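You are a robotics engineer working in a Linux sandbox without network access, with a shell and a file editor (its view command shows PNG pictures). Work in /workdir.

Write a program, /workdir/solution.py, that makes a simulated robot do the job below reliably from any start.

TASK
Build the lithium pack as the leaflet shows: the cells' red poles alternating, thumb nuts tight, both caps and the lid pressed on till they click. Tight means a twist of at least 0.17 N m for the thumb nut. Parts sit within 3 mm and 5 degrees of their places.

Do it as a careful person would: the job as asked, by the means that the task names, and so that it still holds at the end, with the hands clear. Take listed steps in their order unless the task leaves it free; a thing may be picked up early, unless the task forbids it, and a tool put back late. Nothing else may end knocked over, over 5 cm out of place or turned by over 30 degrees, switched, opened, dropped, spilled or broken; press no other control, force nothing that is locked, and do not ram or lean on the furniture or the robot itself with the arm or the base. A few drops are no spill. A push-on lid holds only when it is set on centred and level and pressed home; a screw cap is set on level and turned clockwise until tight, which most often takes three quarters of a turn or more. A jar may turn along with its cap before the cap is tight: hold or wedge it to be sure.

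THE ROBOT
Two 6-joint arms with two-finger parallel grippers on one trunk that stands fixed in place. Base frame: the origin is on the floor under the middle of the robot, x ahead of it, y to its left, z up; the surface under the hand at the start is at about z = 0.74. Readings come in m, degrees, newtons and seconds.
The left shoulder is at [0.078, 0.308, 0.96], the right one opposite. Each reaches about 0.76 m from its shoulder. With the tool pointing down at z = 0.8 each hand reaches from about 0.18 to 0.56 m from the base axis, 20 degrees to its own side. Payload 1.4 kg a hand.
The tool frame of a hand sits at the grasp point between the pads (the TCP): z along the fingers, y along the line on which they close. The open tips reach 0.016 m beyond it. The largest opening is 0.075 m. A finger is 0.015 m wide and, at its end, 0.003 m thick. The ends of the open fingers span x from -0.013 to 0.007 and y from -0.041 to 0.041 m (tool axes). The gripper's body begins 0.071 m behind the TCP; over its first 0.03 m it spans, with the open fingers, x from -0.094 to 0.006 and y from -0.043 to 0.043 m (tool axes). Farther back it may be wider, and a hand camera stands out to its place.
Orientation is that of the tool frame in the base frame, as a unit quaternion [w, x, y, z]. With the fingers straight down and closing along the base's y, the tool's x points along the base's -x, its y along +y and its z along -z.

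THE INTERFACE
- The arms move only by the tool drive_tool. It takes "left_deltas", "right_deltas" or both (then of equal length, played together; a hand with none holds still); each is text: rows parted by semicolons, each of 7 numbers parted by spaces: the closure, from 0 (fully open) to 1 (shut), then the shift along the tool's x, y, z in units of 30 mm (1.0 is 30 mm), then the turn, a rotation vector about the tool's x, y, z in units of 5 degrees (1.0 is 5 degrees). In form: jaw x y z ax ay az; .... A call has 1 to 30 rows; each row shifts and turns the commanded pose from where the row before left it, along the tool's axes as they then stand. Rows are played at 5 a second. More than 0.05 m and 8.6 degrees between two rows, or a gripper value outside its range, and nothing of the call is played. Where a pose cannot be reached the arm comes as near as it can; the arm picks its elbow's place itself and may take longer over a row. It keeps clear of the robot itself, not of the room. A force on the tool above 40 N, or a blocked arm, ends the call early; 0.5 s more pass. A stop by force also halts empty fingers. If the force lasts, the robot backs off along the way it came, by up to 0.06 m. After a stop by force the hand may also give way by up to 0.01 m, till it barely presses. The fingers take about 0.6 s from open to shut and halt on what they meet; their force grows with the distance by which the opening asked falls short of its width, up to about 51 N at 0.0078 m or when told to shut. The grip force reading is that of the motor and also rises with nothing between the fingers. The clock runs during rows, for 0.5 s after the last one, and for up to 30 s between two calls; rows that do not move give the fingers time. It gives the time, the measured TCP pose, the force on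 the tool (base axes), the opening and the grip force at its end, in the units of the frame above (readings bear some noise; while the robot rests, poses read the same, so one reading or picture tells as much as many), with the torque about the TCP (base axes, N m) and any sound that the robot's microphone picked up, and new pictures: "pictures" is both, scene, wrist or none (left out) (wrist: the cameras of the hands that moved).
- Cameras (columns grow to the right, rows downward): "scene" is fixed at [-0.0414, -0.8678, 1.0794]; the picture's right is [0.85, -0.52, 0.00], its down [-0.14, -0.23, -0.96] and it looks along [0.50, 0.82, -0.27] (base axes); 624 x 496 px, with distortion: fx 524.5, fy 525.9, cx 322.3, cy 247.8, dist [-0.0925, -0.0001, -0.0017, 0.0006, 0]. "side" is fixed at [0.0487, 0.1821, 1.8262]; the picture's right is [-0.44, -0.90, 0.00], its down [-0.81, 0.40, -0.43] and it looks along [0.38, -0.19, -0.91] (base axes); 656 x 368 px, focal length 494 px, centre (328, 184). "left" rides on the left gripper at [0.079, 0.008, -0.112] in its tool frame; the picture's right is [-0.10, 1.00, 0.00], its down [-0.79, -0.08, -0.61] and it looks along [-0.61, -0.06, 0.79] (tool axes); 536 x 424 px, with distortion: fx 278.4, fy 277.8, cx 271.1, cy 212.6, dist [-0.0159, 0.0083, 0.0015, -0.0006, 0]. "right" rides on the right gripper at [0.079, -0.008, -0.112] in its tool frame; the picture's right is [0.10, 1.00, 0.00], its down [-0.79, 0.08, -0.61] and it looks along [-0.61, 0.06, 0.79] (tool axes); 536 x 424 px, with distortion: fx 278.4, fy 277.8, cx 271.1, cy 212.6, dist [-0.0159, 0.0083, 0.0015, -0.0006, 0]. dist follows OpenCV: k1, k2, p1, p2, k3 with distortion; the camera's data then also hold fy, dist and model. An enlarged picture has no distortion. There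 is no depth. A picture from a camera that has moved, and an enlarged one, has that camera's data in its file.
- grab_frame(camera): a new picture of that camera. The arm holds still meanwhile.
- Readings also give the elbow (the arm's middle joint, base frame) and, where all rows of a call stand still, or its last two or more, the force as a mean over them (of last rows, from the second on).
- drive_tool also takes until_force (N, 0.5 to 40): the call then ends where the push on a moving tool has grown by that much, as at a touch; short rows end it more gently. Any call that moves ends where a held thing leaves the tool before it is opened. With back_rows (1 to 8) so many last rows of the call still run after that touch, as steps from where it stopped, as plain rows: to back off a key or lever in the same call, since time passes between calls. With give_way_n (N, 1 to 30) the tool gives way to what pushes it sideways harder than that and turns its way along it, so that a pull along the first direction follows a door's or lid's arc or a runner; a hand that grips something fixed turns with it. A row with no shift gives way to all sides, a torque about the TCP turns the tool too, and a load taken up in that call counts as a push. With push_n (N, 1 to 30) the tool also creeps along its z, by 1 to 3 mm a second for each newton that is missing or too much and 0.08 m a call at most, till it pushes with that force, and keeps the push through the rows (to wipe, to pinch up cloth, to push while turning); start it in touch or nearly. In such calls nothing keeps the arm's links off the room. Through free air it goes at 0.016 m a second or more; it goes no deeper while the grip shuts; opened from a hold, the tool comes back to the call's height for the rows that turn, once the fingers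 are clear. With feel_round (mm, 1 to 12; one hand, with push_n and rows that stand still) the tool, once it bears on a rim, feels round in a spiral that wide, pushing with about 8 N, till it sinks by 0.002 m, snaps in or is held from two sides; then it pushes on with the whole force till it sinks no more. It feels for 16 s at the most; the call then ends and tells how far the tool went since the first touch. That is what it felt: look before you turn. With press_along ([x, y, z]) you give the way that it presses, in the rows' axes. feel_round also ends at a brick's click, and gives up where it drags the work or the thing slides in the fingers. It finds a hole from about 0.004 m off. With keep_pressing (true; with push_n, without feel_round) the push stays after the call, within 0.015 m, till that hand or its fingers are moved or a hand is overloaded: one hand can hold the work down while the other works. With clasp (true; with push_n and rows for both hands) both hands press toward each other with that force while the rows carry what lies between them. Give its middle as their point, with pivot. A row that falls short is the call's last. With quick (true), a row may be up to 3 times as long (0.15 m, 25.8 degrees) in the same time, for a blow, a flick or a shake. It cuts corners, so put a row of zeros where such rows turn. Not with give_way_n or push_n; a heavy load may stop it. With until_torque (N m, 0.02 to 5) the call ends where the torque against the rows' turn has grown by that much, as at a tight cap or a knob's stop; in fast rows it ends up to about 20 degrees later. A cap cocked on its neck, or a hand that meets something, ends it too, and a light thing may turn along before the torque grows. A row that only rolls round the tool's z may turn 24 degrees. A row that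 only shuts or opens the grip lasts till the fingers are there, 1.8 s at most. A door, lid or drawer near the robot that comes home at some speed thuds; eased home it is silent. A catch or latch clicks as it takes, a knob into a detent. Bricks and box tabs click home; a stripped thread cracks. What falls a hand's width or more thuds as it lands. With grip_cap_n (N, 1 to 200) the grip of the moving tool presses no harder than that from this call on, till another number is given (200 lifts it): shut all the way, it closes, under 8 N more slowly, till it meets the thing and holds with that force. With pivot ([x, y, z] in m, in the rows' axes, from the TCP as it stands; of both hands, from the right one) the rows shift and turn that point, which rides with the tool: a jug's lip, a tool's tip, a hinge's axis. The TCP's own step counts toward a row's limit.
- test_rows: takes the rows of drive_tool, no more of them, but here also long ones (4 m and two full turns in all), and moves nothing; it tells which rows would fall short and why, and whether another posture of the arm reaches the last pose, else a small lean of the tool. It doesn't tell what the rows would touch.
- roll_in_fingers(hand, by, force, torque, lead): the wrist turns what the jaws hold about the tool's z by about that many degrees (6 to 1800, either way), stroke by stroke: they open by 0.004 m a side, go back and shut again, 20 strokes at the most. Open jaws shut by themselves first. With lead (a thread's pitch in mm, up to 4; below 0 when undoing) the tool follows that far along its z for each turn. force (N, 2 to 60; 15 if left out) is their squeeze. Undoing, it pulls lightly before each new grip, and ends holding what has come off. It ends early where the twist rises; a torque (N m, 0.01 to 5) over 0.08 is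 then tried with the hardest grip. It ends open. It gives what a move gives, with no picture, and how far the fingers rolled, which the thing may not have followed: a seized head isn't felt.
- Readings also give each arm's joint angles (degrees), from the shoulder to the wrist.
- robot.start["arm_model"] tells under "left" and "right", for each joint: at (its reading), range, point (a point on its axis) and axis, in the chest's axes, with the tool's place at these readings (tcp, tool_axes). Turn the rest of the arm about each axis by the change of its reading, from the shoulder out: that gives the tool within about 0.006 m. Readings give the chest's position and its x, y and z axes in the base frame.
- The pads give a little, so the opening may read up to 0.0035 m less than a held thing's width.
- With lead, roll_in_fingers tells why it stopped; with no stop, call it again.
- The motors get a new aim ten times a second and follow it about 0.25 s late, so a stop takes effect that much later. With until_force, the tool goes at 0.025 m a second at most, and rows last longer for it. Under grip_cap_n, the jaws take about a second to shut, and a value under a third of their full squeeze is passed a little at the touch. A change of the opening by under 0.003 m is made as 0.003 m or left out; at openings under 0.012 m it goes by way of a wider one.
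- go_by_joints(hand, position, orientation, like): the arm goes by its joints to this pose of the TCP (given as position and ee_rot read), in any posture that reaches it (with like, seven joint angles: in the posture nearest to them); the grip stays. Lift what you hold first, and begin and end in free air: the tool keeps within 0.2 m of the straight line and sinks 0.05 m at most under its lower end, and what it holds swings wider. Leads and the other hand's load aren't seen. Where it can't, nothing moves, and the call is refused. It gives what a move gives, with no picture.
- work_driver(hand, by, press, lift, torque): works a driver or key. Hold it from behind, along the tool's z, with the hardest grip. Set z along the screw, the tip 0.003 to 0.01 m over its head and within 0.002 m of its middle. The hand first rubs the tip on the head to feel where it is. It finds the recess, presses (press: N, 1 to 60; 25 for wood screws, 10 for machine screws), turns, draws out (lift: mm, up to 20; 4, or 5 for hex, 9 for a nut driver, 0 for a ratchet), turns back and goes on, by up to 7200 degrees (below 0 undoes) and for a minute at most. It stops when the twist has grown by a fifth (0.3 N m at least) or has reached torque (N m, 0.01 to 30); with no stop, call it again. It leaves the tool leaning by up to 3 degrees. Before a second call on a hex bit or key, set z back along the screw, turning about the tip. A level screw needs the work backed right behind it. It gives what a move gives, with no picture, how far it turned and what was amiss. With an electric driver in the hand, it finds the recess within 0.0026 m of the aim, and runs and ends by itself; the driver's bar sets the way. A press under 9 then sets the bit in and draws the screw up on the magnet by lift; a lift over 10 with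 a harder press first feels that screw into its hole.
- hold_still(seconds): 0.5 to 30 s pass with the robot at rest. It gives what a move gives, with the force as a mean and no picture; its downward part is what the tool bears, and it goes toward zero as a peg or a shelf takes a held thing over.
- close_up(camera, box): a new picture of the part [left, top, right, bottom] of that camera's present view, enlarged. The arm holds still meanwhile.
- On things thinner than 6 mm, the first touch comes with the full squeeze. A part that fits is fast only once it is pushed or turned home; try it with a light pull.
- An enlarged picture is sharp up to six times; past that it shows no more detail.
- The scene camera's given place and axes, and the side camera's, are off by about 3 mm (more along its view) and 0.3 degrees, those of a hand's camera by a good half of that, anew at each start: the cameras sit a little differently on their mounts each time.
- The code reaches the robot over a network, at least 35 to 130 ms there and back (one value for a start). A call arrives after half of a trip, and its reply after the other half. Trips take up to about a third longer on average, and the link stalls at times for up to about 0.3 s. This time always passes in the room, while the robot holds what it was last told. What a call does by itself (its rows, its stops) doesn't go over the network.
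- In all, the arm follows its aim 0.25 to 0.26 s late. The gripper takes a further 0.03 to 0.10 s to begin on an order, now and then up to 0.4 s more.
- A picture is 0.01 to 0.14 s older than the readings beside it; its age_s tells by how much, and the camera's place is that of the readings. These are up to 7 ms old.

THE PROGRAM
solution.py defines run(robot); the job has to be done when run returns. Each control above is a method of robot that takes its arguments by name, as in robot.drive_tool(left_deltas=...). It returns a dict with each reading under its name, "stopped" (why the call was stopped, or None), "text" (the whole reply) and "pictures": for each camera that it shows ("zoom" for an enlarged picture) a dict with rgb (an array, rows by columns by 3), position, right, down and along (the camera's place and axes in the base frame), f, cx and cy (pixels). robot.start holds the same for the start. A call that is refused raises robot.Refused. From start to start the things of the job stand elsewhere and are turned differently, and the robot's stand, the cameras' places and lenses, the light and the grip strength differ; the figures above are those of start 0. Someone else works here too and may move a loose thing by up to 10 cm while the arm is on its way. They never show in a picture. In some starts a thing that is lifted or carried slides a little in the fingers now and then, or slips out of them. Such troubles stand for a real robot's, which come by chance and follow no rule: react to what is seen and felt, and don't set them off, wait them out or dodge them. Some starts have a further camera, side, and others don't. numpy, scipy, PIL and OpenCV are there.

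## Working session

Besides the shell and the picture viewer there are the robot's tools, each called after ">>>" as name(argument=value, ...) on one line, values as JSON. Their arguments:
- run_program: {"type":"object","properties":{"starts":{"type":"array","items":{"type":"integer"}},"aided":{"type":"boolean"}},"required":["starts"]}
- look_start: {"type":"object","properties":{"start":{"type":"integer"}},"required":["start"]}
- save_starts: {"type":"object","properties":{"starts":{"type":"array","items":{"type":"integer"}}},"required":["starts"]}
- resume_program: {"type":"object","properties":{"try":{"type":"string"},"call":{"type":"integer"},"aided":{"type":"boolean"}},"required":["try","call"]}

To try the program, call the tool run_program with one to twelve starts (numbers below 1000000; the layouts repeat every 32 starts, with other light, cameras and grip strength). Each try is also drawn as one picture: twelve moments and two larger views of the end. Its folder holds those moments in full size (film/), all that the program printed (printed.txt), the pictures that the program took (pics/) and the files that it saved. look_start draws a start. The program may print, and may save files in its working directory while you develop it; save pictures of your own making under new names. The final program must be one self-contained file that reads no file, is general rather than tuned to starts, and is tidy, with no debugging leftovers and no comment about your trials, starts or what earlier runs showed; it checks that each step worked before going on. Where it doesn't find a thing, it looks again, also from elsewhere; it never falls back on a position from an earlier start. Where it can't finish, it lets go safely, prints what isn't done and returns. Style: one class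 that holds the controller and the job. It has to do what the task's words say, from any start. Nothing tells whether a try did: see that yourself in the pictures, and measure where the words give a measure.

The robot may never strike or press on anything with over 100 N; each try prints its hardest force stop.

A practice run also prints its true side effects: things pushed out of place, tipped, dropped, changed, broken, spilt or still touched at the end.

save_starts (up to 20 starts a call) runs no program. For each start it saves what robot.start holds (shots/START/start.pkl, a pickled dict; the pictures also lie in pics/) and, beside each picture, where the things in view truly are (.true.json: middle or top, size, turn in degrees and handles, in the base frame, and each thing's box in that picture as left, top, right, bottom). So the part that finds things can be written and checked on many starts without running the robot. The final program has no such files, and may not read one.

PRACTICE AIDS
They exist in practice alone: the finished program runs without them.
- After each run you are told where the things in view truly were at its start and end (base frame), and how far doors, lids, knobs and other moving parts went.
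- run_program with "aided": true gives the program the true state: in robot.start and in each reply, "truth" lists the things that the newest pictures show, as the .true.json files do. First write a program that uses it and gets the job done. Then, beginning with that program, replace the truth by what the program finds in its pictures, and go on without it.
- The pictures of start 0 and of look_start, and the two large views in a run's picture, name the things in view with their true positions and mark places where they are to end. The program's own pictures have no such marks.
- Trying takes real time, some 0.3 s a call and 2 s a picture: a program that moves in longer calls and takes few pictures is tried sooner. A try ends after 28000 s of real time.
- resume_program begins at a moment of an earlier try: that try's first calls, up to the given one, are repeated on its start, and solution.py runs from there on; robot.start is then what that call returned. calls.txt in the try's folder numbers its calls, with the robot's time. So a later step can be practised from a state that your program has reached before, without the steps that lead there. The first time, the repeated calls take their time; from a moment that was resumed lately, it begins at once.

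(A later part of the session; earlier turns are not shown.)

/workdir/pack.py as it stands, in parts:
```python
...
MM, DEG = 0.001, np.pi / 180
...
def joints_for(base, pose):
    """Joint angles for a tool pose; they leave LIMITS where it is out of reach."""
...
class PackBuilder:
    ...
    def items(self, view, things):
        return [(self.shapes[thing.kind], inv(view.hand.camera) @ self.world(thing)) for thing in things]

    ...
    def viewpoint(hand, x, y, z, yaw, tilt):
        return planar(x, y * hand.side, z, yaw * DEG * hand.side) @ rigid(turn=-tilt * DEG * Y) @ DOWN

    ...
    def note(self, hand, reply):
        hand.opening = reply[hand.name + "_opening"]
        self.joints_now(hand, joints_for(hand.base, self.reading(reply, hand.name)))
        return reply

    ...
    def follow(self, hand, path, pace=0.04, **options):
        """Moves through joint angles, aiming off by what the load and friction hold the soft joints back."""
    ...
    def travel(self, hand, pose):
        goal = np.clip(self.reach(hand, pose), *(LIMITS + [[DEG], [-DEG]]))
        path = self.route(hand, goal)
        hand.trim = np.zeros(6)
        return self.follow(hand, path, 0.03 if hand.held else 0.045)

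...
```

```bash
cd /workdir; cat src/60_class.py
```

```text
# ---------------------------------------------------------------- the controller and the job

STOCK = {"case": 1, "rack": 1, "cell": 4, "lid": 1, "spacer": 3, "bar": 3, "nut": 6, "red cap": 1, "black cap": 1}
WEIGHTS = {"cell": 5.7, "lid": 1.5}
ON_TABLE = scatter(0, 0, 0.25, 0.1, 0.1, 0)
OFFSETS, PLAY, SAG, STAND, MOUNT = (slice(k, k + 6) for k in range(0, 30, 6))
ARM_ERRORS = np.r_[np.array([0.3, 0.5, 0.35, 4, 1.3, 3.2, 0.06, 0.08, 0.05, 0.08, 0.08, 0.1, 0, 0.02, 0.05, 0.08, 0.17, 0]) * DEG,
                   np.sqrt(np.diag(scatter(20, 6, 4, 0.17, 0.55, 0.28))), np.sqrt(np.diag(scatter(1.3, 1.3, 2.2, 0.2, 0.2, 0.2)))]
USUAL_SAG, USUAL_STAND = np.array([[0, 0.08, 0.07, 0.7, 1.06, 0], [0, 0, 0, 0, -0.88, 0]]) * DEG
BACKLASH = np.array([0.12, 0, 0, 0, 0.05, 0.02]) * DEG
# Viewpoints of the left hand (x, y, z, yaw, outward tilt); the right hand's are mirrored.
VIEWPOINTS = [(0.25, 0.10, 1.00, -10, -8), (0.33, 0.11, 1.00, -20, 14), (0.34, 0.27, 0.98, -100, 0), (0.38, 0.38, 1.00, 10, 16),
              (0.33, 0.27, 0.98, 80, 0), (0.25, 0.42, 1.00, 25, -8)]
PARKED = (0.20, 0.50, 1.00, 50, 0)


class PackBuilder:
    def __init__(self, robot):
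        self.robot = robot
        self.shapes = {kind: assemble(solids) for kind, solids in SOLIDS.items()}
        self.skins = {kind: skin(solids) for kind, solids in SOLIDS.items()}
        self.hands = [self.new_hand(name, number) for number, name in enumerate(("left", "right"))]
        kinds = [kind for kind, count in STOCK.items() for _ in range(count)]
        self.things = [Record(name=f"{kind} {k}", kind=kind, parent=None, pose=np.eye(4), known=False, misses=0,
                              columns=slice(60 + 6 * k, 66 + 6 * k)) for k, kind in enumerate(kinds)]
        self.case, self.rack = self.things[:2]
        self.body = Record(name="body", kind="body", parent=None, pose=np.eye(4))
        self.covariance = np.zeros((60 + 6 * len(kinds),) * 2)
        self.table_outline = None
        self.doubt_arms()

    def new_hand(self, name, number):
        start = self.robot.start
        points = np.array(start["arm_model"][name]["point"]) + start["chest position"]
        hand = Record(name=name, side=1 - 2 * number, base=np.r_[points[0, :2], points[1, 2]], parent=None, held=None,
                      columns=slice(30 * number, 30 * number + 30), errors=np.zeros(30), lash=np.zeros(6), trim=np.zeros(6), weight=0.0,
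                      aim=self.reading(start, name), opening=start[name + "_opening"], jaw=0.0, white=None)
        hand.mount = inv(hand.aim) @ self.picture_pose(start["pictures"][name])
        hand.joints = hand.wanted = joints_for(hand.base, hand.aim)
        return hand

    @staticmethod
    def reading(reply, name):
        return rigid(reply[name + "_position"], Rotation.from_quat(np.roll(reply[name + "_ee_rot"], -1)).as_rotvec())

    @staticmethod
    def picture_pose(picture):
        axes = np.c_[picture["right"], picture["down"], picture["along"]]
        return rigid(picture["position"], Rotation.from_matrix(axes).as_rotvec())

    def of_kind(self, kind):
        return [thing for thing in self.things if thing.kind == kind]

    # ------------------------------------------------------------ the filter

    def doubt_arms(self):
        """Starts the arms' errors afresh: large in each joint, but small at the tool in a usual pose."""
        self.covariance[:] = 0
        for hand in self.hands:
            hand.errors[:] = 0
            hand.errors[SAG], hand.errors[STAND] = USUAL_SAG, USUAL_STAND
            self.covariance[hand.columns, hand.columns] = np.diag(ARM_ERRORS**2)
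            now, hand.joints = hand.joints, joints_for(hand.base, rigid(hand.base + [0.32, 0, -0.1]) @ DOWN)
            self.refresh(hand)
            rows = (adjoint(inv(hand.pose)) @ hand.jacobian)[:3]
            shared = self.covariance @ rows.T
            self.covariance -= shared @ solve(rows @ shared + np.eye(3) * (2 * MM)**2, shared.T)
            self.joints_now(hand, now)

    def loads(self, hand, joints):
        """The torques on the joints from the arm itself, and from what the hand bears."""
        frames = chain(hand.base, joints)
        middle = apply(hand.held.pose, np.array([[0, 0, 0.05]])) if hand.held else np.zeros((1, 3))
        return own_torques(frames), torques(frames, apply(frames[..., 6, :, :], middle)[..., 0, :], hand.weight)

    def bend(self, hand, joints):
        """By how much the true joint angles exceed their readings."""
        return hand.errors[OFFSETS] + hand.errors[PLAY] + hand.lash + hand.errors[SAG] * sum(self.loads(hand, joints))

    @staticmethod
    def stand(hand):
        return rigid(hand.base) @ motion(hand.errors[STAND]) @ rigid(-hand.base)

    def refresh(self, hand):
        """Works out the true tool and camera poses, and how they depend on the arm's errors."""
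        frames = self.stand(hand) @ chain(hand.base, hand.joints + self.bend(hand, hand.joints))
        hand.pose, hand.camera = frames[6], frames[6] @ hand.mount @ motion(hand.errors[MOUNT])
        axes = (frames[:6, :3, :3] @ AXES[..., None])[..., 0]
        screws = np.c_[np.cross(frames[:6, :3, 3], axes), axes].T
        hand.jacobian = np.zeros((6, len(self.covariance)))
        hand.jacobian[:, hand.columns][:, :24] = np.c_[screws, screws, screws * sum(self.loads(hand, hand.joints)),
                                                       adjoint(rigid(hand.base))]

    def joints_now(self, hand, joints):
        """Takes in new joint readings; the play in the joints is the less known the more they moved."""
        moved = abs(joints - hand.joints)
        kept = np.exp(-moved.sum() / 0.6 - moved / (1.0 * DEG))
        columns = np.arange(len(self.covariance))[hand.columns][PLAY]
        hand.errors[PLAY] *= kept
        self.covariance[columns] *= kept[:, None]
        self.covariance[:, columns] *= kept
        self.covariance[columns, columns] += (1 - kept**2) * ARM_ERRORS[PLAY]**2
        hand.lash = np.clip(hand.lash + hand.joints - joints, -BACKLASH, BACKLASH)
        hand.joints = joints
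        self.refresh(hand)

    def world(self, thing):
        return self.world(thing.parent) @ thing.pose if thing.parent else thing.pose

    def jacobian(self, thing):
        """How a thing's place in the world depends on the filter's state."""
        if hasattr(thing, "jacobian"):
            return thing.jacobian
        rows = self.jacobian(thing.parent).copy() if thing.parent else np.zeros((6, len(self.covariance)))
        if thing.columns:
            rows[:, thing.columns] = adjoint(self.world(thing))
        return rows

    def attach(self, thing, parent, pose, spread):
        """Gives a thing a new parent (the table, a hand, the rack or the case) and pose on it."""
        thing.parent, thing.pose, thing.known, thing.misses = parent, pose, True, 0
        self.covariance[thing.columns] = self.covariance[:, thing.columns] = 0
        self.loosen(thing, spread)

    def loosen(self, thing, spread):
        free = np.r_[np.ones(5), thing.kind not in ROUND]
        self.covariance[thing.columns, thing.columns] += spread * np.outer(free, free)

    def foresee(self, hand, thing):
        """A thing's pose in the camera, with its dependence on the state."""
        rows = self.jacobian(thing) - hand.jacobian
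        rows[:, hand.columns][:, MOUNT] -= adjoint(hand.camera)
        return inv(hand.camera) @ self.world(thing), adjoint(inv(self.world(thing))) @ rows

    def correct(self, rows, fit):
        """Updates the whole state by one thing's fit."""
        shared = self.covariance @ rows.T
        gain = shared @ inv(np.eye(6) + fit.information @ rows @ shared)
        change = gain @ fit.pull
        self.covariance -= gain @ fit.information @ shared.T
        self.covariance = (self.covariance + self.covariance.T) / 2
        for thing in self.things:
            thing.pose = thing.pose @ motion(change[thing.columns])
        for hand in self.hands:
            hand.errors += change[hand.columns]
            self.refresh(hand)

    # ------------------------------------------------------------ seeing

    def take_picture(self, hand, box=None):
        if box is None:
            picture = self.robot.grab_frame(camera=hand.name)["pictures"][hand.name]
        else:
            picture = self.robot.close_up(camera=hand.name, box=[int(v) for v in box])["pictures"]["zoom"]
        return self.develop(hand, picture)

    def develop(self, hand, picture):
        rgb, lens = picture["rgb"], np.array([picture["f"], picture.get("fy", picture["f"]), picture["cx"] - 0.5, picture["cy"] - 0.5])
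        if "dist" in picture:
            matrix = np.array([[lens[0], 0, lens[2]], [0, lens[1], lens[3]], [0, 0, 1]])
            rgb = cv2.undistort(rgb, matrix, np.array(picture["dist"], float))
        return Record(hand=hand, lens=lens, rgb=rgb.astype(np.float32), raw=rgb, opening=hand.opening, seen=[],
                      whole=(np.zeros(2, int), np.array(rgb.shape[1::-1])),
                      joints=joints_for(hand.base, self.picture_pose(picture) @ inv(hand.mount)))

    def prepare(self, view):
        """Sorts a picture's colours and masks out the gripper."""
        hand = view.hand
        self.joints_now(hand, view.joints)
        view.shades = shades(view.raw, hand.white)
        view.gripper = assemble(gripper_solids(view.opening))
        items = [(view.gripper, inv(hand.camera) @ hand.pose)] + self.items(view, [hand.held] if hand.held else [])
        view.blocked = self.widen(render(view.lens, view.whole, items).owner == 0, 3 + view.lens[0] / 280)

    @staticmethod
    def widen(mask, pixels):
        return cv2.dilate(mask.astype(np.uint8), np.ones((2 * int(pixels) + 1,) * 2, np.uint8)) > 0

    def items(self, view, things):
        return [(self.shapes[thing.kind], inv(view.hand.camera) @ self.world(thing)) for thing in things]

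    def others(self, thing=None):
        """The known things but for this one and what rides on it."""
        return [t for t in self.things if t.known and t is not thing and (thing is None or t.parent is not thing)]

    def riders(self, thing):
        return [t for t in self.things if t.parent is thing]

    def surface(self, thing, company):
        """The skin of a thing together with that of others, in its axes."""
        parts = [self.skins[thing.kind]]
        for other in company:
            points, pose = self.skins[other.kind], inv(self.world(thing)) @ self.world(other)
            parts.append(np.c_[apply(pose, points[:, :3]), points[:, 3:6] @ pose[:3, :3].T, points[:, 6:]])
        return np.vstack(parts)

    def marks(self, view, thing, pose, reach):
        """The outline of a thing at a pose, as far as nothing hides it."""
        if thing.kind == "fingers":
            shape, around, blocked = view.gripper, [], np.zeros_like(view.blocked)
            blocked[int(view.lens[3]) + 25:] = True
        else:
            shape, blocked = self.shapes[thing.kind], view.blocked
            around = [(self.shapes[t.kind], pose @ t.pose) for t in self.riders(thing)] + self.items(view, self.others(thing) + [self.body])
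        pixels = project(view.lens, apply(pose, shape.corners))
        low, high = np.clip([pixels.min(0) - 7 - reach, pixels.max(0) + 8 + reach], 1, view.whole[1] - 1).astype(int)
        if (high - low).min() < 12:
            return None
        scene = render(view.lens, (low, high), [(shape, pose)] + around, 2 if view.lens[0] < 500 else 1)
        marks = outline(view, shape, pose, scene, blocked, reach)
        marks.pose = pose
        return marks if marks.sharp.sum() >= 6 else None

    def align(self, view, thing, guess, spread, step, reach):
        """Fits a thing's edges to the picture, starting a small motion away from its guessed pose."""
        marks, size = None, np.diag([1, 1, 1] + [0.7 * norm(np.ptp(self.shapes.get(thing.kind, view.gripper).corners, axis=0))] * 3)
        for reach in [r for r in (16, 10, 6) if r < 1.3 * reach] + [4, 3]:
            pose = guess @ motion(step)
            if marks is None or norm(size @ twist(inv(marks.pose) @ pose)) * view.lens[0] > 2.5 * pose[2, 3] or reach == 4 < marks.reach / 2:
                marks = self.marks(view, thing, pose, reach)
                if marks is None:
                    return None
                marks.reach = reach
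            target, found = find_edges(view, marks, pose, reach)
            for _ in range(3):
                pose = guess @ motion(step)
                seen = apply(pose, marks.points)
                error = target - (project(view.lens, seen) * marks.normals).sum(1)
                slope = marks.normals * view.lens[:2] / seen[:, 2:]
                slope = np.c_[slope, -(slope * seen[:, :2]).sum(1) / seen[:, 2]] @ pose[:3, :3]
                slope = np.c_[slope, np.cross(marks.points, slope)]
                weight = found / (1 + (error * 5 / reach)**2) / (reach / 6)**2 * min(1, 16 / max(found.sum(), 1))
                information = slope.T @ (slope * weight[:, None])
                pull = information @ step + slope.T @ (weight * error)
                step = spread @ solve(np.eye(6) + information @ spread, pull)
        blur = inv(np.eye(6) + information @ scatter(0.1, 0.1, 0.15, 0.15, 0.15, 0.1))
        close = found & (abs(error) < 0.9 + 0.2 * MM * view.lens[0] / seen[:, 2])
        return Record(pose=guess @ motion(step), information=blur @ information, pull=blur @ pull,
                      count=marks.sharp.sum(), quality=close[marks.sharp].mean())

    def hidden(self, view, thing, in_front):
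        """The pixels that the gripper and the other things take up (all of them, or just those before the thing)."""
        others = self.others(thing) + [self.body]
        first = [thing] + self.riders(thing) if in_front else []
        scene = render(view.lens, view.whole, self.items(view, first + others), 0.5)
        taken = self.widen(scene.owner >= len(first), 1).repeat(2, 0).repeat(2, 1)
        return view.blocked | taken[:view.whole[1][1], :view.whole[1][0]]

    def track(self, view, thing):
        """Looks for a known thing where it should be, then round about.  True if seen, None if out of view."""
        guess, rows = self.foresee(view.hand, thing)
        spread, points = rows @ self.covariance @ rows.T, self.surface(thing, self.riders(thing))
        _, covered, whole = agreement(view, points, guess, view.blocked)
        if covered < 0.15 * whole or covered < 60 or guess[2, 3] > 0.7:
            return None
        slack = (scatter(5, 5, 5, 5, 5, 5) if thing.parent in self.hands else
                 scatter(2, 2, 3, 2, 2, 3) if thing.parent else scatter(7, 7, 0, 0, 0, 7))
        slack[5, 5] *= thing.kind not in ROUND
        rim = norm(points[:, :2], axis=1).max()
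        for added in (0 * slack, slack):
            wide, step = 3 * spread + 0.015 * slack + added, np.zeros(6)
            reach = 2 * np.sqrt(np.diag(wide) @ np.repeat([1, rim**2], 3) / 2) * view.lens[0] / guess[2, 3]
            if reach > 12:
                hidden = self.hidden(view, thing, True)
                step = best_step(lambda steps: agreement(view, points, guess @ motion(steps), hidden)[0], wide)
            fit = self.align(view, thing, guess, wide, step, min(reach, 9))
            if fit is None or fit.count < 10:
                return None
            if fit.quality > (0.55 if added.any() else 0.45):
                surprise = solve(np.eye(6) + fit.information @ spread, fit.pull)
                if surprise @ spread @ surprise > 30:
                    self.loosen(thing, slack)
                self.correct(rows, fit)
                thing.misses = 0
                view.seen.append(thing)
                return True
        _, covered, whole = agreement(view, points, guess, self.hidden(view, thing, True))
        return False if covered > 0.5 * whole and guess[2, 3] < 0.5 else None

    def register(self, view):
        """Where the camera's place is in doubt, finds it roughly by all that stands on the table."""
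        sights = [(agreement(view, self.skins[t.kind], self.foresee(view.hand, t)[0], view.blocked)[1], t)
                  for t in self.others() if t.parent not in self.hands]
        sights = [t for covered, t in sorted(sights, key=lambda sight: -sight[0]) if covered > 50]
        if len(sights) > 1:
            guess, rows = self.foresee(view.hand, sights[0])
            spread, points = rows @ self.covariance @ rows.T, self.surface(sights[0], sights[1:])
            if np.trace(spread[:3, :3]) > (5 * MM)**2:
                step = best_step(lambda steps: agreement(view, points, guess @ motion(steps), view.blocked)[0], 2 * spread, 700)
                information = inv(scatter(4, 4, 4, 1.5, 1.5, 1.5))
                self.correct(rows, Record(information=information, pull=information @ step))

    def track_fingers(self, view):
        """The open fingers show how the camera sits on the hand."""
        fingers = Record(name="fingers", kind="fingers", parent=view.hand, pose=np.eye(4), columns=None)
        guess, rows = self.foresee(view.hand, fingers)
        fit = self.align(view, fingers, guess, 3 * rows @ self.covariance @ rows.T, np.zeros(6), 9)
        if fit and fit.quality > 0.5:
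            blur = inv(np.eye(6) + fit.information @ scatter(0.8, 0.8, 0.8, 1, 1, 1))
            self.correct(rows, Record(information=blur @ fit.information, pull=blur @ fit.pull))

    def discover(self, view, thing, farthest):
        """Searches the picture's unexplained part for a thing whose place is not known."""
        paint, sign, radius = SIGNS[thing.kind]
        sign, pitch = np.array(sign) * MM, max(4, radius / 5) * MM
        spots = np.stack(np.meshgrid(np.arange(0.13, farthest, pitch), np.arange(-0.72, 0.72, pitch), TABLE + sign[2]), -1)[:, :, 0]
        hidden, points = self.hidden(view, thing, False), self.surface(thing, self.riders(thing))
        seen = apply(inv(view.hand.camera), spots)
        shade, inside = pick(np.where(hidden, -1, view.shades), project(view.lens, seen))
        likeness = LIKENESS[shade, PAINTS.index(paint)] * (inside & (shade >= 0) & (norm(seen, axis=2) < 0.62))
        patch = np.subtract(*(cv2.GaussianBlur(likeness, (0, 0), radius * MM / pitch * k) for k in (0.5, 1.6)))
        peaks = np.argwhere((patch > 0.15) & (patch == cv2.dilate(patch, np.ones((7, 7)))))
        roam = scatter(radius / 2, radius / 2, 0, 0, 0, 0 if thing.kind in ROUND else 120)
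        for row, column in sorted(peaks, key=lambda peak: -patch[tuple(peak)])[:6]:
            origin = inv(view.hand.camera) @ rigid(spots[row, column])
            step = best_step(lambda steps: agreement(view, points, origin @ motion(steps) @ rigid(-sign), hidden)[0], roam, 900)
            guess = origin @ motion(step) @ rigid(-sign)
            merit, covered, whole = agreement(view, points, guess, hidden)
            if covered < 0.6 * whole or merit < 0.15 * covered:
                continue
            self.attach(thing, None, view.hand.camera @ guess, scatter(15, 15, 0, 0, 0, 15) + ON_TABLE)
            if thing is self.case:
                self.face_case([view])
            guess, rows = self.foresee(view.hand, thing)
            fit = self.align(view, thing, guess, rows @ self.covariance @ rows.T, np.zeros(6), 9)
            thing.known = bool(fit and fit.count >= 20 and fit.quality > 0.6 and self.stands_free(view, thing, fit))
            if thing.known:
                self.correct(rows, fit)
                for rider in self.riders(thing):
                    rider.known = True
                view.seen.append(thing)
                return True
        return False

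    def stands_free(self, view, thing, fit):
        """A small part has bare table round it, which its drawing on the leaflet has not."""
        if thing.kind not in SMALL:
            return True
        ring = apply(fit.pose @ planar(0, 0, 0, np.arange(40) * 9 * DEG), np.array([[0.016, 0, 0], [0.022, 0, 0]]))
        shade, inside = pick(np.where(self.hidden(view, None, False), -1, view.shades), project(view.lens, ring))
        shade = shade[inside & (shade >= 0)]
        return fit.quality > 0.75 and len(shade) > 15 and LIKENESS[shade, 0].mean() > 0.65

    def study(self, view, things=None, farthest=0.82):
        """Follows the known things in a picture and searches it for the missing ones."""
        self.prepare(view)
        self.register(view)
        for thing in things or self.things[::-1]:
            if thing.known and self.track(view, thing) is False:
                thing.misses += 1
                thing.known = thing.misses < 2 or thing.parent is not None
        for kind in STOCK:
            for thing in self.of_kind(kind):
                if not thing.known and not thing.parent and not self.discover(view, thing, farthest):
                    break
        return view

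    def look(self, hand, things=None):
        return self.study(self.take_picture(hand), things)

    def face_case(self, views):
        """Turns the case's model so that its marks lie where the pictures show them; True if they tell."""
        marks = self.skins["case"][self.skins["case"][:, 7] == PAINTS.index("red")]
        votes = np.zeros(2)
        for view in views:
            self.prepare(view)
            both = inv(view.hand.camera) @ self.case.pose @ planar(0, 0, 0, np.array([0, np.pi]))
            votes += agreement(view, marks, both, self.hidden(view, self.case, True))[0]
        if votes[1] > votes[0]:
            self.case.pose = self.case.pose @ planar(0, 0, 0, np.pi)
            self.covariance[self.case.columns] *= np.tile([-1, -1, 1], 2)[:, None]
            self.covariance[:, self.case.columns] *= np.tile([-1, -1, 1], 2)
        return abs(votes[0] - votes[1]) > 60

    def map_table(self, views):
        """The usable table top: the hull of the things on it and of its near edge, where it gets bright."""
        ahead, feet = np.arange(0.12, 0.4, 0.002), [self.world(thing)[:2, 3] for thing in self.others()]
        for middle in (-0.2, 0.2):
            spots = np.stack(np.meshgrid(ahead, middle + np.linspace(-0.15, 0.15, 31), TABLE), -1)[:, :, 0]
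            sums = np.zeros((2, len(ahead)))
            for view in views:
                self.prepare(view)
                light = (view.raw[..., 1] / view.hand.white[1]) * ~self.hidden(view, None, False)
                light, inside = pick(light, project(view.lens, apply(inv(view.hand.camera), spots)))
                sums += (np.minimum(light, 0.8) * inside).sum(0), (inside & (light > 0)).sum(0)
            light = np.where(sums[1] > 3, sums[0] / (sums[1] + 1e-9), 0.4)
            feet.append((ahead[6 + (light[6:] - light[:-6]).argmax()], middle))
        self.table_outline = cv2.convexHull(np.float32(feet))[:, 0]

    def survey(self):
        """Pictures the table from both hands, learns the arms' errors and finds all parts."""
        views = []
        for hand in self.hands:
            self.park(hand)
        for hand in self.hands:
            for viewpoint in VIEWPOINTS:
                self.travel(hand, self.viewpoint(hand, *viewpoint))
                views.append(self.take_picture(hand))
            self.park(hand)
        self.make_out(views)
        return views

    def make_out(self, views):
        now = [hand.joints for hand in self.hands]
        for hand in self.hands:
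            pixels = np.vstack([view.raw[:170:4, ::4].reshape(-1, 3) for view in views if view.hand is hand]).astype(float)
            pixels = pixels[pixels[:, 0] > pixels[:, 2]]
            hand.white = np.median(pixels[pixels.sum(1) > np.percentile(pixels.sum(1), 55)], 0)
        for x, spacer in zip((-0.055, 0, 0.055), self.of_kind("spacer")):
            spacer.parent, spacer.pose = self.rack, rigid((x, 0, 0.008))
        for _ in range(2):
            self.doubt_arms()
            for thing in self.things:
                thing.known &= thing.kind not in SMALL
                self.loosen(thing, scatter(0.5, 1, 0.3, 0.3, 0.7, 0.5) if thing.parent else scatter(8, 8, 0, 0, 0, 4) + ON_TABLE)
            for view in views:
                self.prepare(view)
                self.track_fingers(view)
                self.study(view, farthest=0.56)
        for view in views:
            self.study(view)
        if self.case.known:
            self.face_case(views)
        self.map_table(views)
        for hand, joints in zip(self.hands, now):
            self.joints_now(hand, joints)
```

```bash
cd /workdir; cat off.py t2.py t3.py; ls runs; ls runs/011_start9
```

```text
"""offline helpers: run make_out on saved surveys, draw overlays"""
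import os; os.environ['OPENBLAS_NUM_THREADS']='1'
import sys, pickle, json, time, glob, types
sys.path.insert(0,'/workdir')
import numpy as np, cv2, pack
from pack import *
from PIL import Image
KIND={'cell case':'case','lithium cell':'cell','air spacer':'spacer','bus bar':'bar','thumb nut':'nut'}
def truth(k):
    t=json.load(open(f'/workdir/shots/{k%32}/pics/000_scene.true.json'))
    return t
def load(path,cls=pack.PackBuilder):
    start,pics=pickle.load(open(path,'rb'))
    b=cls(types.SimpleNamespace(start=start))
    views=[]
    for name,p,op in pics:
        h=b.hands[name=='right']; h.opening=op
        views.append(b.develop(h,p))
    return b,views
def overlay(b,view,scale=1.5,prep=True,things=None):
    if prep: b.prepare(view)
    img=cv2.resize(view.raw,None,fx=scale,fy=scale,interpolation=cv2.INTER_CUBIC).copy()
    fingers=Record(name="fingers", kind="fingers", parent=view.hand, pose=np.eye(4), columns=None)
    for t in (things or b.others())+[fingers]:
        pose=inv(view.hand.camera)@b.world(t)
        if pose[2,3]<0.02: continue
        m=b.marks(view,t,pose,1)
        if m is None: continue
        px=(project(view.lens,apply(pose,m.points))+0.5)*scale-0.5
        col=(0,255,0) if t in view.seen else (255,0,255)
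        for (x,y),s in zip(px,m.sharp):
            cv2.circle(img,(int(round(x*16)),int(round(y*16))),10 if s else 4,col if s else (0,200,255),-1,cv2.LINE_AA,4)
    return img
def sheet(imgs,cols,path):
    h=max(i.shape[0] for i in imgs); w=max(i.shape[1] for i in imgs)
    rows=-(-len(imgs)//cols); out=np.zeros((rows*h,cols*w,3),np.uint8)
    for n,i in enumerate(imgs):
        out[n//cols*h:n//cols*h+i.shape[0],n%cols*w:n%cols*w+i.shape[1]]=i
    Image.fromarray(out).save(path)
def yaw(p): return np.degrees(np.arctan2(p[1,0],p[0,0]))
def report(b,k,verbose=True):
    T=truth(k)['things']; out=[]; worst=0
    for t in b.things:
        if not t.known: out.append(f'{t.name}:MISSING'); continue
        p=b.world(t); c=[x for x in T if KIND.get(x['name'])==t.kind]
        if not c: out.append(f'{t.name}:({p[0,3]:.3f},{p[1,3]:.3f},{yaw(p):.0f})'); continue
        x=min(c,key=lambda x:norm(np.array(x['centre'][:2])-p[:2,3])); d=(p[:2,3]-x['centre'][:2])*1000
        per=180 if t.kind in('bar','spacer') else 360
        dy=0 if t.kind=='nut' else (yaw(p)-x['yaw']+per/2)%per-per/2
        if norm(d)>25: out.append(f'{t.name}:?({p[0,3]:.3f},{p[1,3]:.3f})')
        elif verbose or norm(d)>5 or abs(dy)>3: out.append(f'{t.name}:[{d[0]:.0f},{d[1]:.0f},{dy:.0f}]')
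    return ' '.join(out)
def surveys():
    return sorted(glob.glob('/workdir/runs/*/survey.pkl'),key=lambda p:int(p.split('start')[1].split('/')[0]))
def number(path): return int(path.split('start')[1].split('/')[0])
def score(b,k):
    """errors after removing a common planar motion"""
    T=truth(k)['things']; pairs=[]; out=[]
    for t in b.things:
        if not t.known: out.append(f'NO:{t.name}'); continue
        p=b.world(t); c=[x for x in T if KIND.get(x['name'])==t.kind]
        if not c:
            if t.kind!='rack': out.append(f'{t.kind[0]}({p[0,3]:.2f},{p[1,3]:.2f})')
            continue
        x=min(c,key=lambda x:norm(np.array(x['centre'][:2])-p[:2,3]))
        if norm(p[:2,3]-x['centre'][:2])>0.035: out.append(f'{t.kind}?({p[0,3]:.2f},{p[1,3]:.2f})'); continue
        pairs.append((t,p,x))
    P=np.array([p[:2,3] for _,p,_ in pairs]); Q=np.array([x['centre'][:2] for _,_,x in pairs])
    m=(P-Q).mean(0); a=P-P.mean(0); c=Q-Q.mean(0); th=np.arctan2((c[:,0]*a[:,1]-c[:,1]*a[:,0]).sum(),(a*c).sum())
    R=np.array([[np.cos(th),-np.sin(th)],[np.sin(th),np.cos(th)]]); e=norm(a-c@R.T,axis=1)*1000
    for (t,p,x),d in zip(pairs,e):
        per=180 if t.kind in('bar','spacer') else 360
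        dy=0 if t.kind=='nut' else (yaw(p)-np.degrees(th)-x['yaw']+per/2)%per-per/2
        if d>6 or abs(dy)>3: out.append(f'{t.name}[{d:.0f}mm,{dy:.0f}deg]')
    return f'{k}: n={len(pairs)} bias({m[0]*1000:.0f},{m[1]*1000:.0f},{np.degrees(th):.1f}) rms {np.sqrt((e**2).mean()):.1f} '+' '.join(out)+(' edge %s'%[round(float(p[0]),3) for p in b.table_outline if abs(abs(p[1])-0.2)<1e-5] if b.table_outline is not None else '')
from off import *
from multiprocessing import Pool
def one(path):
    k=number(path); b,views=load(path); t=time.time()
    try: b.make_out(views)
    except Exception as e:
        import traceback; return f'{k}: '+traceback.format_exc()[-400:]
    b.robot=None
    for v in views: v.shades=v.blocked=v.rgb=None
    pickle.dump((b,views),open(f'tmp/made{k}.pkl','wb'))
    return score(b,k)+f' t={time.time()-t:.0f}'
if __name__=='__main__':
    ps=[p for p in surveys() if len(sys.argv)<2 or str(number(p)) in sys.argv[1:]]
    with Pool(2) as pool:
        for r in pool.imap(one,ps): print(r,flush=True)
from off import *
k=int(sys.argv[1]); b,views=pickle.load(open(f'tmp/made{k}.pkl','rb'))
for h in b.hands: print(h.name,np.round(h.errors[:6]/DEG,2),np.round(h.errors[SAG]/DEG,2),np.round(h.errors[STAND]/np.repeat([MM,DEG],3),1),np.round(h.errors[MOUNT]/np.repeat([MM,DEG],3),2), h.white)
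sel=[int(a) for a in sys.argv[2:]] or range(len(views))
for v in views: v.rgb=v.raw.astype(np.float32)
s=1 if len(sel)>4 else 1.6
sheet([overlay(b,views[i],s)[:int(320*s)] for i in sel],3 if len(sel)>4 else 2,'tmp/m.png')
002_start0
003_start0
004_start12
004_start14
004_start2
005_start0
006_start14
006_start2
006_start4
007_start14
008_start14
008_start46
009_start0
009_start1
010_start2
010_start3
010_start4
010_start5
010_start6
010_start7
010_start8
011_start10
011_start11
011_start12
011_start13
011_start14
011_start15
011_start9
calls.txt
film
film.png
pics
printed.txt
solution.py
survey.pkl
```

View /workdir/runs/007_start14/film.png

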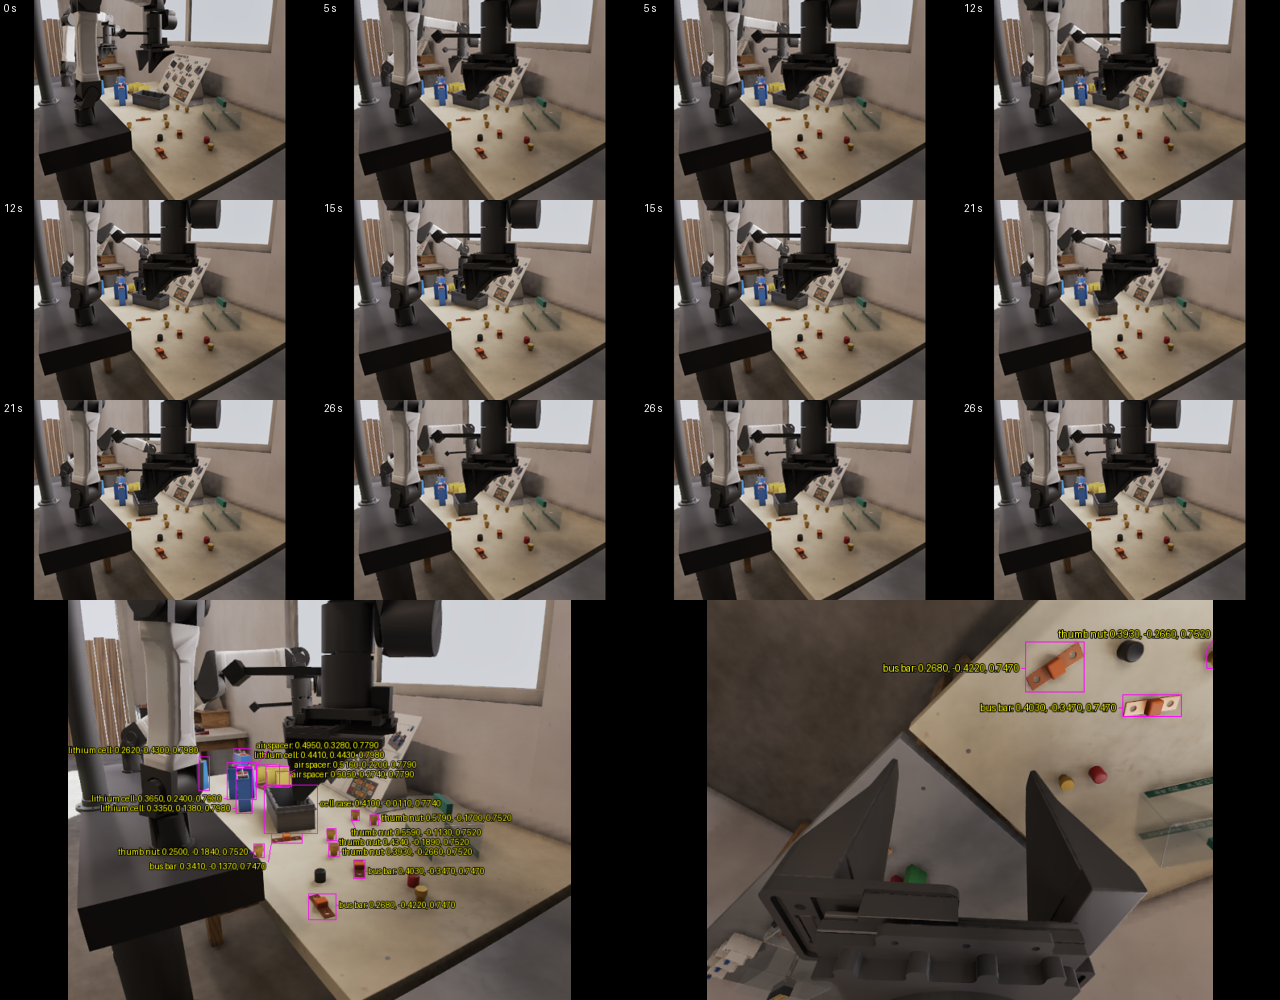

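```bash
cd /workdir; cat > solution.py <<'EOF'
import os; os.environ['OPENBLAS_NUM_THREADS']='1'
import sys; sys.path.insert(0,'/workdir')
import pickle, pack, numpy as np
from pack import *
def run(robot):
    b=PackBuilder(robot); log=[]
    h=b.hands[0]
    rng=np.random.default_rng(1)
    for vp in [(0.38,0.15,0.90,-20,0),(0.48,0.25,0.92,10,20)]:
        r=b.travel(h,b.viewpoint(h,*vp)); q0=h.wanted.copy()
        log.append(('go',joints_for(h.base,h.aim),h.joints.copy(),{k:v for k,v in r.items() if k!='pictures'}))
        d=np.zeros(6)
        seq=[2,0.2,0.2,-0.2,-0.2,-0.2,-0.2,-0.2,-0.2,-0.2,-0.2,-0.5,-1,-0.1,-0.1,0.5,0.5,0.2,0.2,0.2,0.2,0.1,0.1]
        for s in seq:
            d=d+s*DEG*np.array([1,-1,1,1,1,1])
            r=b.follow(h,q0+d)
            log.append(('step',joints_for(h.base,h.aim),h.joints.copy(),{k:v for k,v in r.items() if k!='pictures'}))
        for s in (0.5,1.5):
            r=b.note(h,robot.hold_still(seconds=s))
            log.append(('hold',joints_for(h.base,h.aim),h.joints.copy(),{k:v for k,v in r.items() if k!='pictures'}))
        for n in range(12):
            d=rng.normal(size=6)*1.5*DEG
            r=b.follow(h,q0+d)
            log.append(('rand',joints_for(h.base,h.aim),h.joints.copy(),{k:v for k,v in r.items() if k!='pictures'}))
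    pickle.dump(log,open('log.pkl','wb'))
EOF
```

```text
(no output)
```

>>> run_program(starts=[4,10,11])

```text
start 4: the program ran to its end; ended at 65 s after 76 calls; force stops 0; side effects: none; picture: runs/012_start4/film.png
truly, at the start (base frame, m): cell case middle [0.34, 0.124, 0.774], turned 70.0 degrees; lithium cell middle [0.457, 0.495, 0.798], turned -79.0 degrees; lithium cell middle [0.308, 0.318, 0.798], turned 81.0 degrees; lithium cell middle [0.206, 0.313, 0.798], turned 17.0 degrees; lithium cell middle [0.233, 0.504, 0.798], turned -110.0 degrees; air spacer middle [0.508, 0.409, 0.779], turned -91.0 degrees; air spacer middle [0.507, 0.354, 0.779], turned -91.0 degrees; air spacer middle [0.506, 0.299, 0.779], turned -91.0 degrees; bus bar middle [0.342, -0.136, 0.747], turned 106.0 degrees; bus bar middle [0.274, -0.342, 0.747], turned 121.0 degrees; bus bar middle [0.206, -0.175, 0.747], turned 94.0 degrees; thumb nut middle [0.236, -0.11, 0.752], turned 97.0 degrees; thumb nut middle [0.291, -0.202, 0.752], turned 111.0 degrees; thumb nut middle [0.362, -0.039, 0.752], turned -112.0 degrees; thumb nut middle [0.269, -0.043, 0.752], turned -66.0 degrees; thumb nut middle [0.183, -0.047, 0.752], turned -47.0 degrees
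truly, at the end (base frame, m): cell case middle [0.34, 0.124, 0.774], turned 70.0 degrees; lithium cell middle [0.457, 0.495, 0.798], turned -79.0 degrees; lithium cell middle [0.308, 0.318, 0.798], turned 81.0 degrees; lithium cell middle [0.206, 0.313, 0.798], turned 17.0 degrees; lithium cell middle [0.233, 0.504, 0.798], turned -110.0 degrees; air spacer middle [0.508, 0.409, 0.779], turned -91.0 degrees; air spacer middle [0.507, 0.354, 0.779], turned -91.0 degrees; air spacer middle [0.506, 0.299, 0.779], turned -91.0 degrees; bus bar middle [0.342, -0.136, 0.747], turned 106.0 degrees; bus bar middle [0.274, -0.342, 0.747], turned 121.0 degrees; bus bar middle [0.206, -0.175, 0.747], turned 94.0 degrees; thumb nut middle [0.236, -0.11, 0.752], turned 97.0 degrees; thumb nut middle [0.291, -0.202, 0.752], turned 111.0 degrees; thumb nut middle [0.362, -0.039, 0.752], turned -112.0 degrees; thumb nut middle [0.269, -0.043, 0.752], turned -66.0 degrees; thumb nut middle [0.183, -0.047, 0.752], turned -47.0 degrees

start 10: the program ran to its end; ended at 65 s after 76 calls; force stops 0; side effects: none; picture: runs/012_start10/film.png
truly, at the start (base frame, m): cell case middle [0.39, -0.025, 0.774], turned -93.0 degrees; lithium cell middle [0.294, 0.143, 0.798], turned 141.0 degrees; lithium cell middle [0.219, 0.249, 0.798], turned 29.0 degrees; lithium cell middle [0.357, 0.402, 0.798], turned -86.0 degrees; lithium cell middle [0.245, 0.399, 0.798], turned 131.0 degrees; air spacer middle [0.426, 0.254, 0.779], turned -70.0 degrees; air spacer middle [0.445, 0.202, 0.779], turned -70.0 degrees; air spacer middle [0.464, 0.151, 0.779], turned -70.0 degrees; bus bar middle [0.328, -0.313, 0.747], turned -120.0 degrees; bus bar middle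 [0.294, -0.39, 0.747], turned 18.0 degrees; bus bar middle [0.211, -0.189, 0.747], turned -156.0 degrees; thumb nut middle [0.488, -0.035, 0.752], turned 95.0 degrees; thumb nut middle [0.272, -0.059, 0.752], turned 49.0 degrees; thumb nut middle [0.243, 0.0, 0.752], turned -105.0 degrees; thumb nut middle [0.215, -0.127, 0.752], turned 165.0 degrees; thumb nut middle [0.216, -0.465, 0.752], turned -109.0 degrees
truly, at the end (base frame, m): cell case middle [0.39, -0.025, 0.774], turned -93.0 degrees; lithium cell middle [0.294, 0.143, 0.798], turned 141.0 degrees; lithium cell middle [0.219, 0.249, 0.798], turned 29.0 degrees; lithium cell middle [0.357, 0.402, 0.798], turned -86.0 degrees; lithium cell middle [0.245, 0.399, 0.798], turned 131.0 degrees; air spacer middle [0.426, 0.254, 0.779], turned -70.0 degrees; air spacer middle [0.445, 0.202, 0.779], turned -70.0 degrees; air spacer middle [0.464, 0.151, 0.779], turned -70.0 degrees; bus bar middle [0.328, -0.313, 0.747], turned -120.0 degrees; bus bar middle [0.294, -0.39, 0.747], turned 18.0 degrees; bus bar middle [0.211, -0.189, 0.747], turned -156.0 degrees; thumb nut middle [0.488, -0.035, 0.752], turned 95.0 degrees; thumb nut middle [0.272, -0.059, 0.752], turned 49.0 degrees; thumb nut middle [0.243, 0.0, 0.752], turned -105.0 degrees; thumb nut middle [0.215, -0.127, 0.752], turned 165.0 degrees; thumb nut middle [0.216, -0.465, 0.752], turned -109.0 degrees

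start 11: the program ran to its end; ended at 66 s after 76 calls; force stops 0; side effects: none; picture: runs/012_start11/film.png
truly, at the start (base frame, m): cell case middle [0.404, -0.115, 0.774], turned -116.0 degrees; lithium cell middle [0.198, 0.176, 0.798], turned 159.0 degrees; lithium cell middle [0.295, 0.229, 0.798], turned -17.0 degrees; lithium cell middle [0.399, 0.351, 0.798], turned -59.0 degrees; lithium cell middle [0.258, 0.072, 0.798], turned 135.0 degrees; air spacer middle [0.442, 0.258, 0.779], turned -101.0 degrees; air spacer middle [0.432, 0.204, 0.779], turned -101.0 degrees; air spacer middle [0.422, 0.15, 0.779], turned -101.0 degrees; bus bar middle [0.31, -0.413, 0.747], turned -177.0 degrees; bus bar middle [0.355, -0.562, 0.747], turned 67.0 degrees; bus bar middle [0.24, -0.546, 0.747], turned 105.0 degrees; thumb nut middle [0.348, 0.06, 0.752], turned -61.0 degrees; thumb nut middle [0.293, -0.617, 0.752], turned 25.0 degrees; thumb nut middle [0.398, -0.276, 0.752], turned 64.0 degrees; thumb nut middle [0.207, -0.192, 0.752], turned -143.0 degrees; thumb nut middle [0.228, -0.261, 0.752], turned -84.0 degrees
truly, at the end (base frame, m): cell case middle [0.404, -0.115, 0.774], turned -116.0 degrees; lithium cell middle [0.198, 0.176, 0.798], turned 159.0 degrees; lithium cell middle [0.295, 0.229, 0.798], turned -17.0 degrees; lithium cell middle [0.399, 0.351, 0.798], turned -59.0 degrees; lithium cell middle [0.258, 0.072, 0.798], turned 135.0 degrees; air spacer middle [0.442, 0.258, 0.779], turned -101.0 degrees; air spacer middle [0.432, 0.204, 0.779], turned -101.0 degrees; air spacer middle [0.422, 0.15, 0.779], turned -101.0 degrees; bus bar middle [0.31, -0.413, 0.747], turned -177.0 degrees; bus bar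 middle [0.355, -0.562, 0.747], turned 67.0 degrees; bus bar middle [0.24, -0.546, 0.747], turned 105.0 degrees; thumb nut middle [0.348, 0.06, 0.752], turned -61.0 degrees; thumb nut middle [0.293, -0.617, 0.752], turned 25.0 degrees; thumb nut middle [0.398, -0.276, 0.752], turned 64.0 degrees; thumb nut middle [0.207, -0.192, 0.752], turned -143.0 degrees; thumb nut middle [0.228, -0.261, 0.752], turned -84.0 degrees
```

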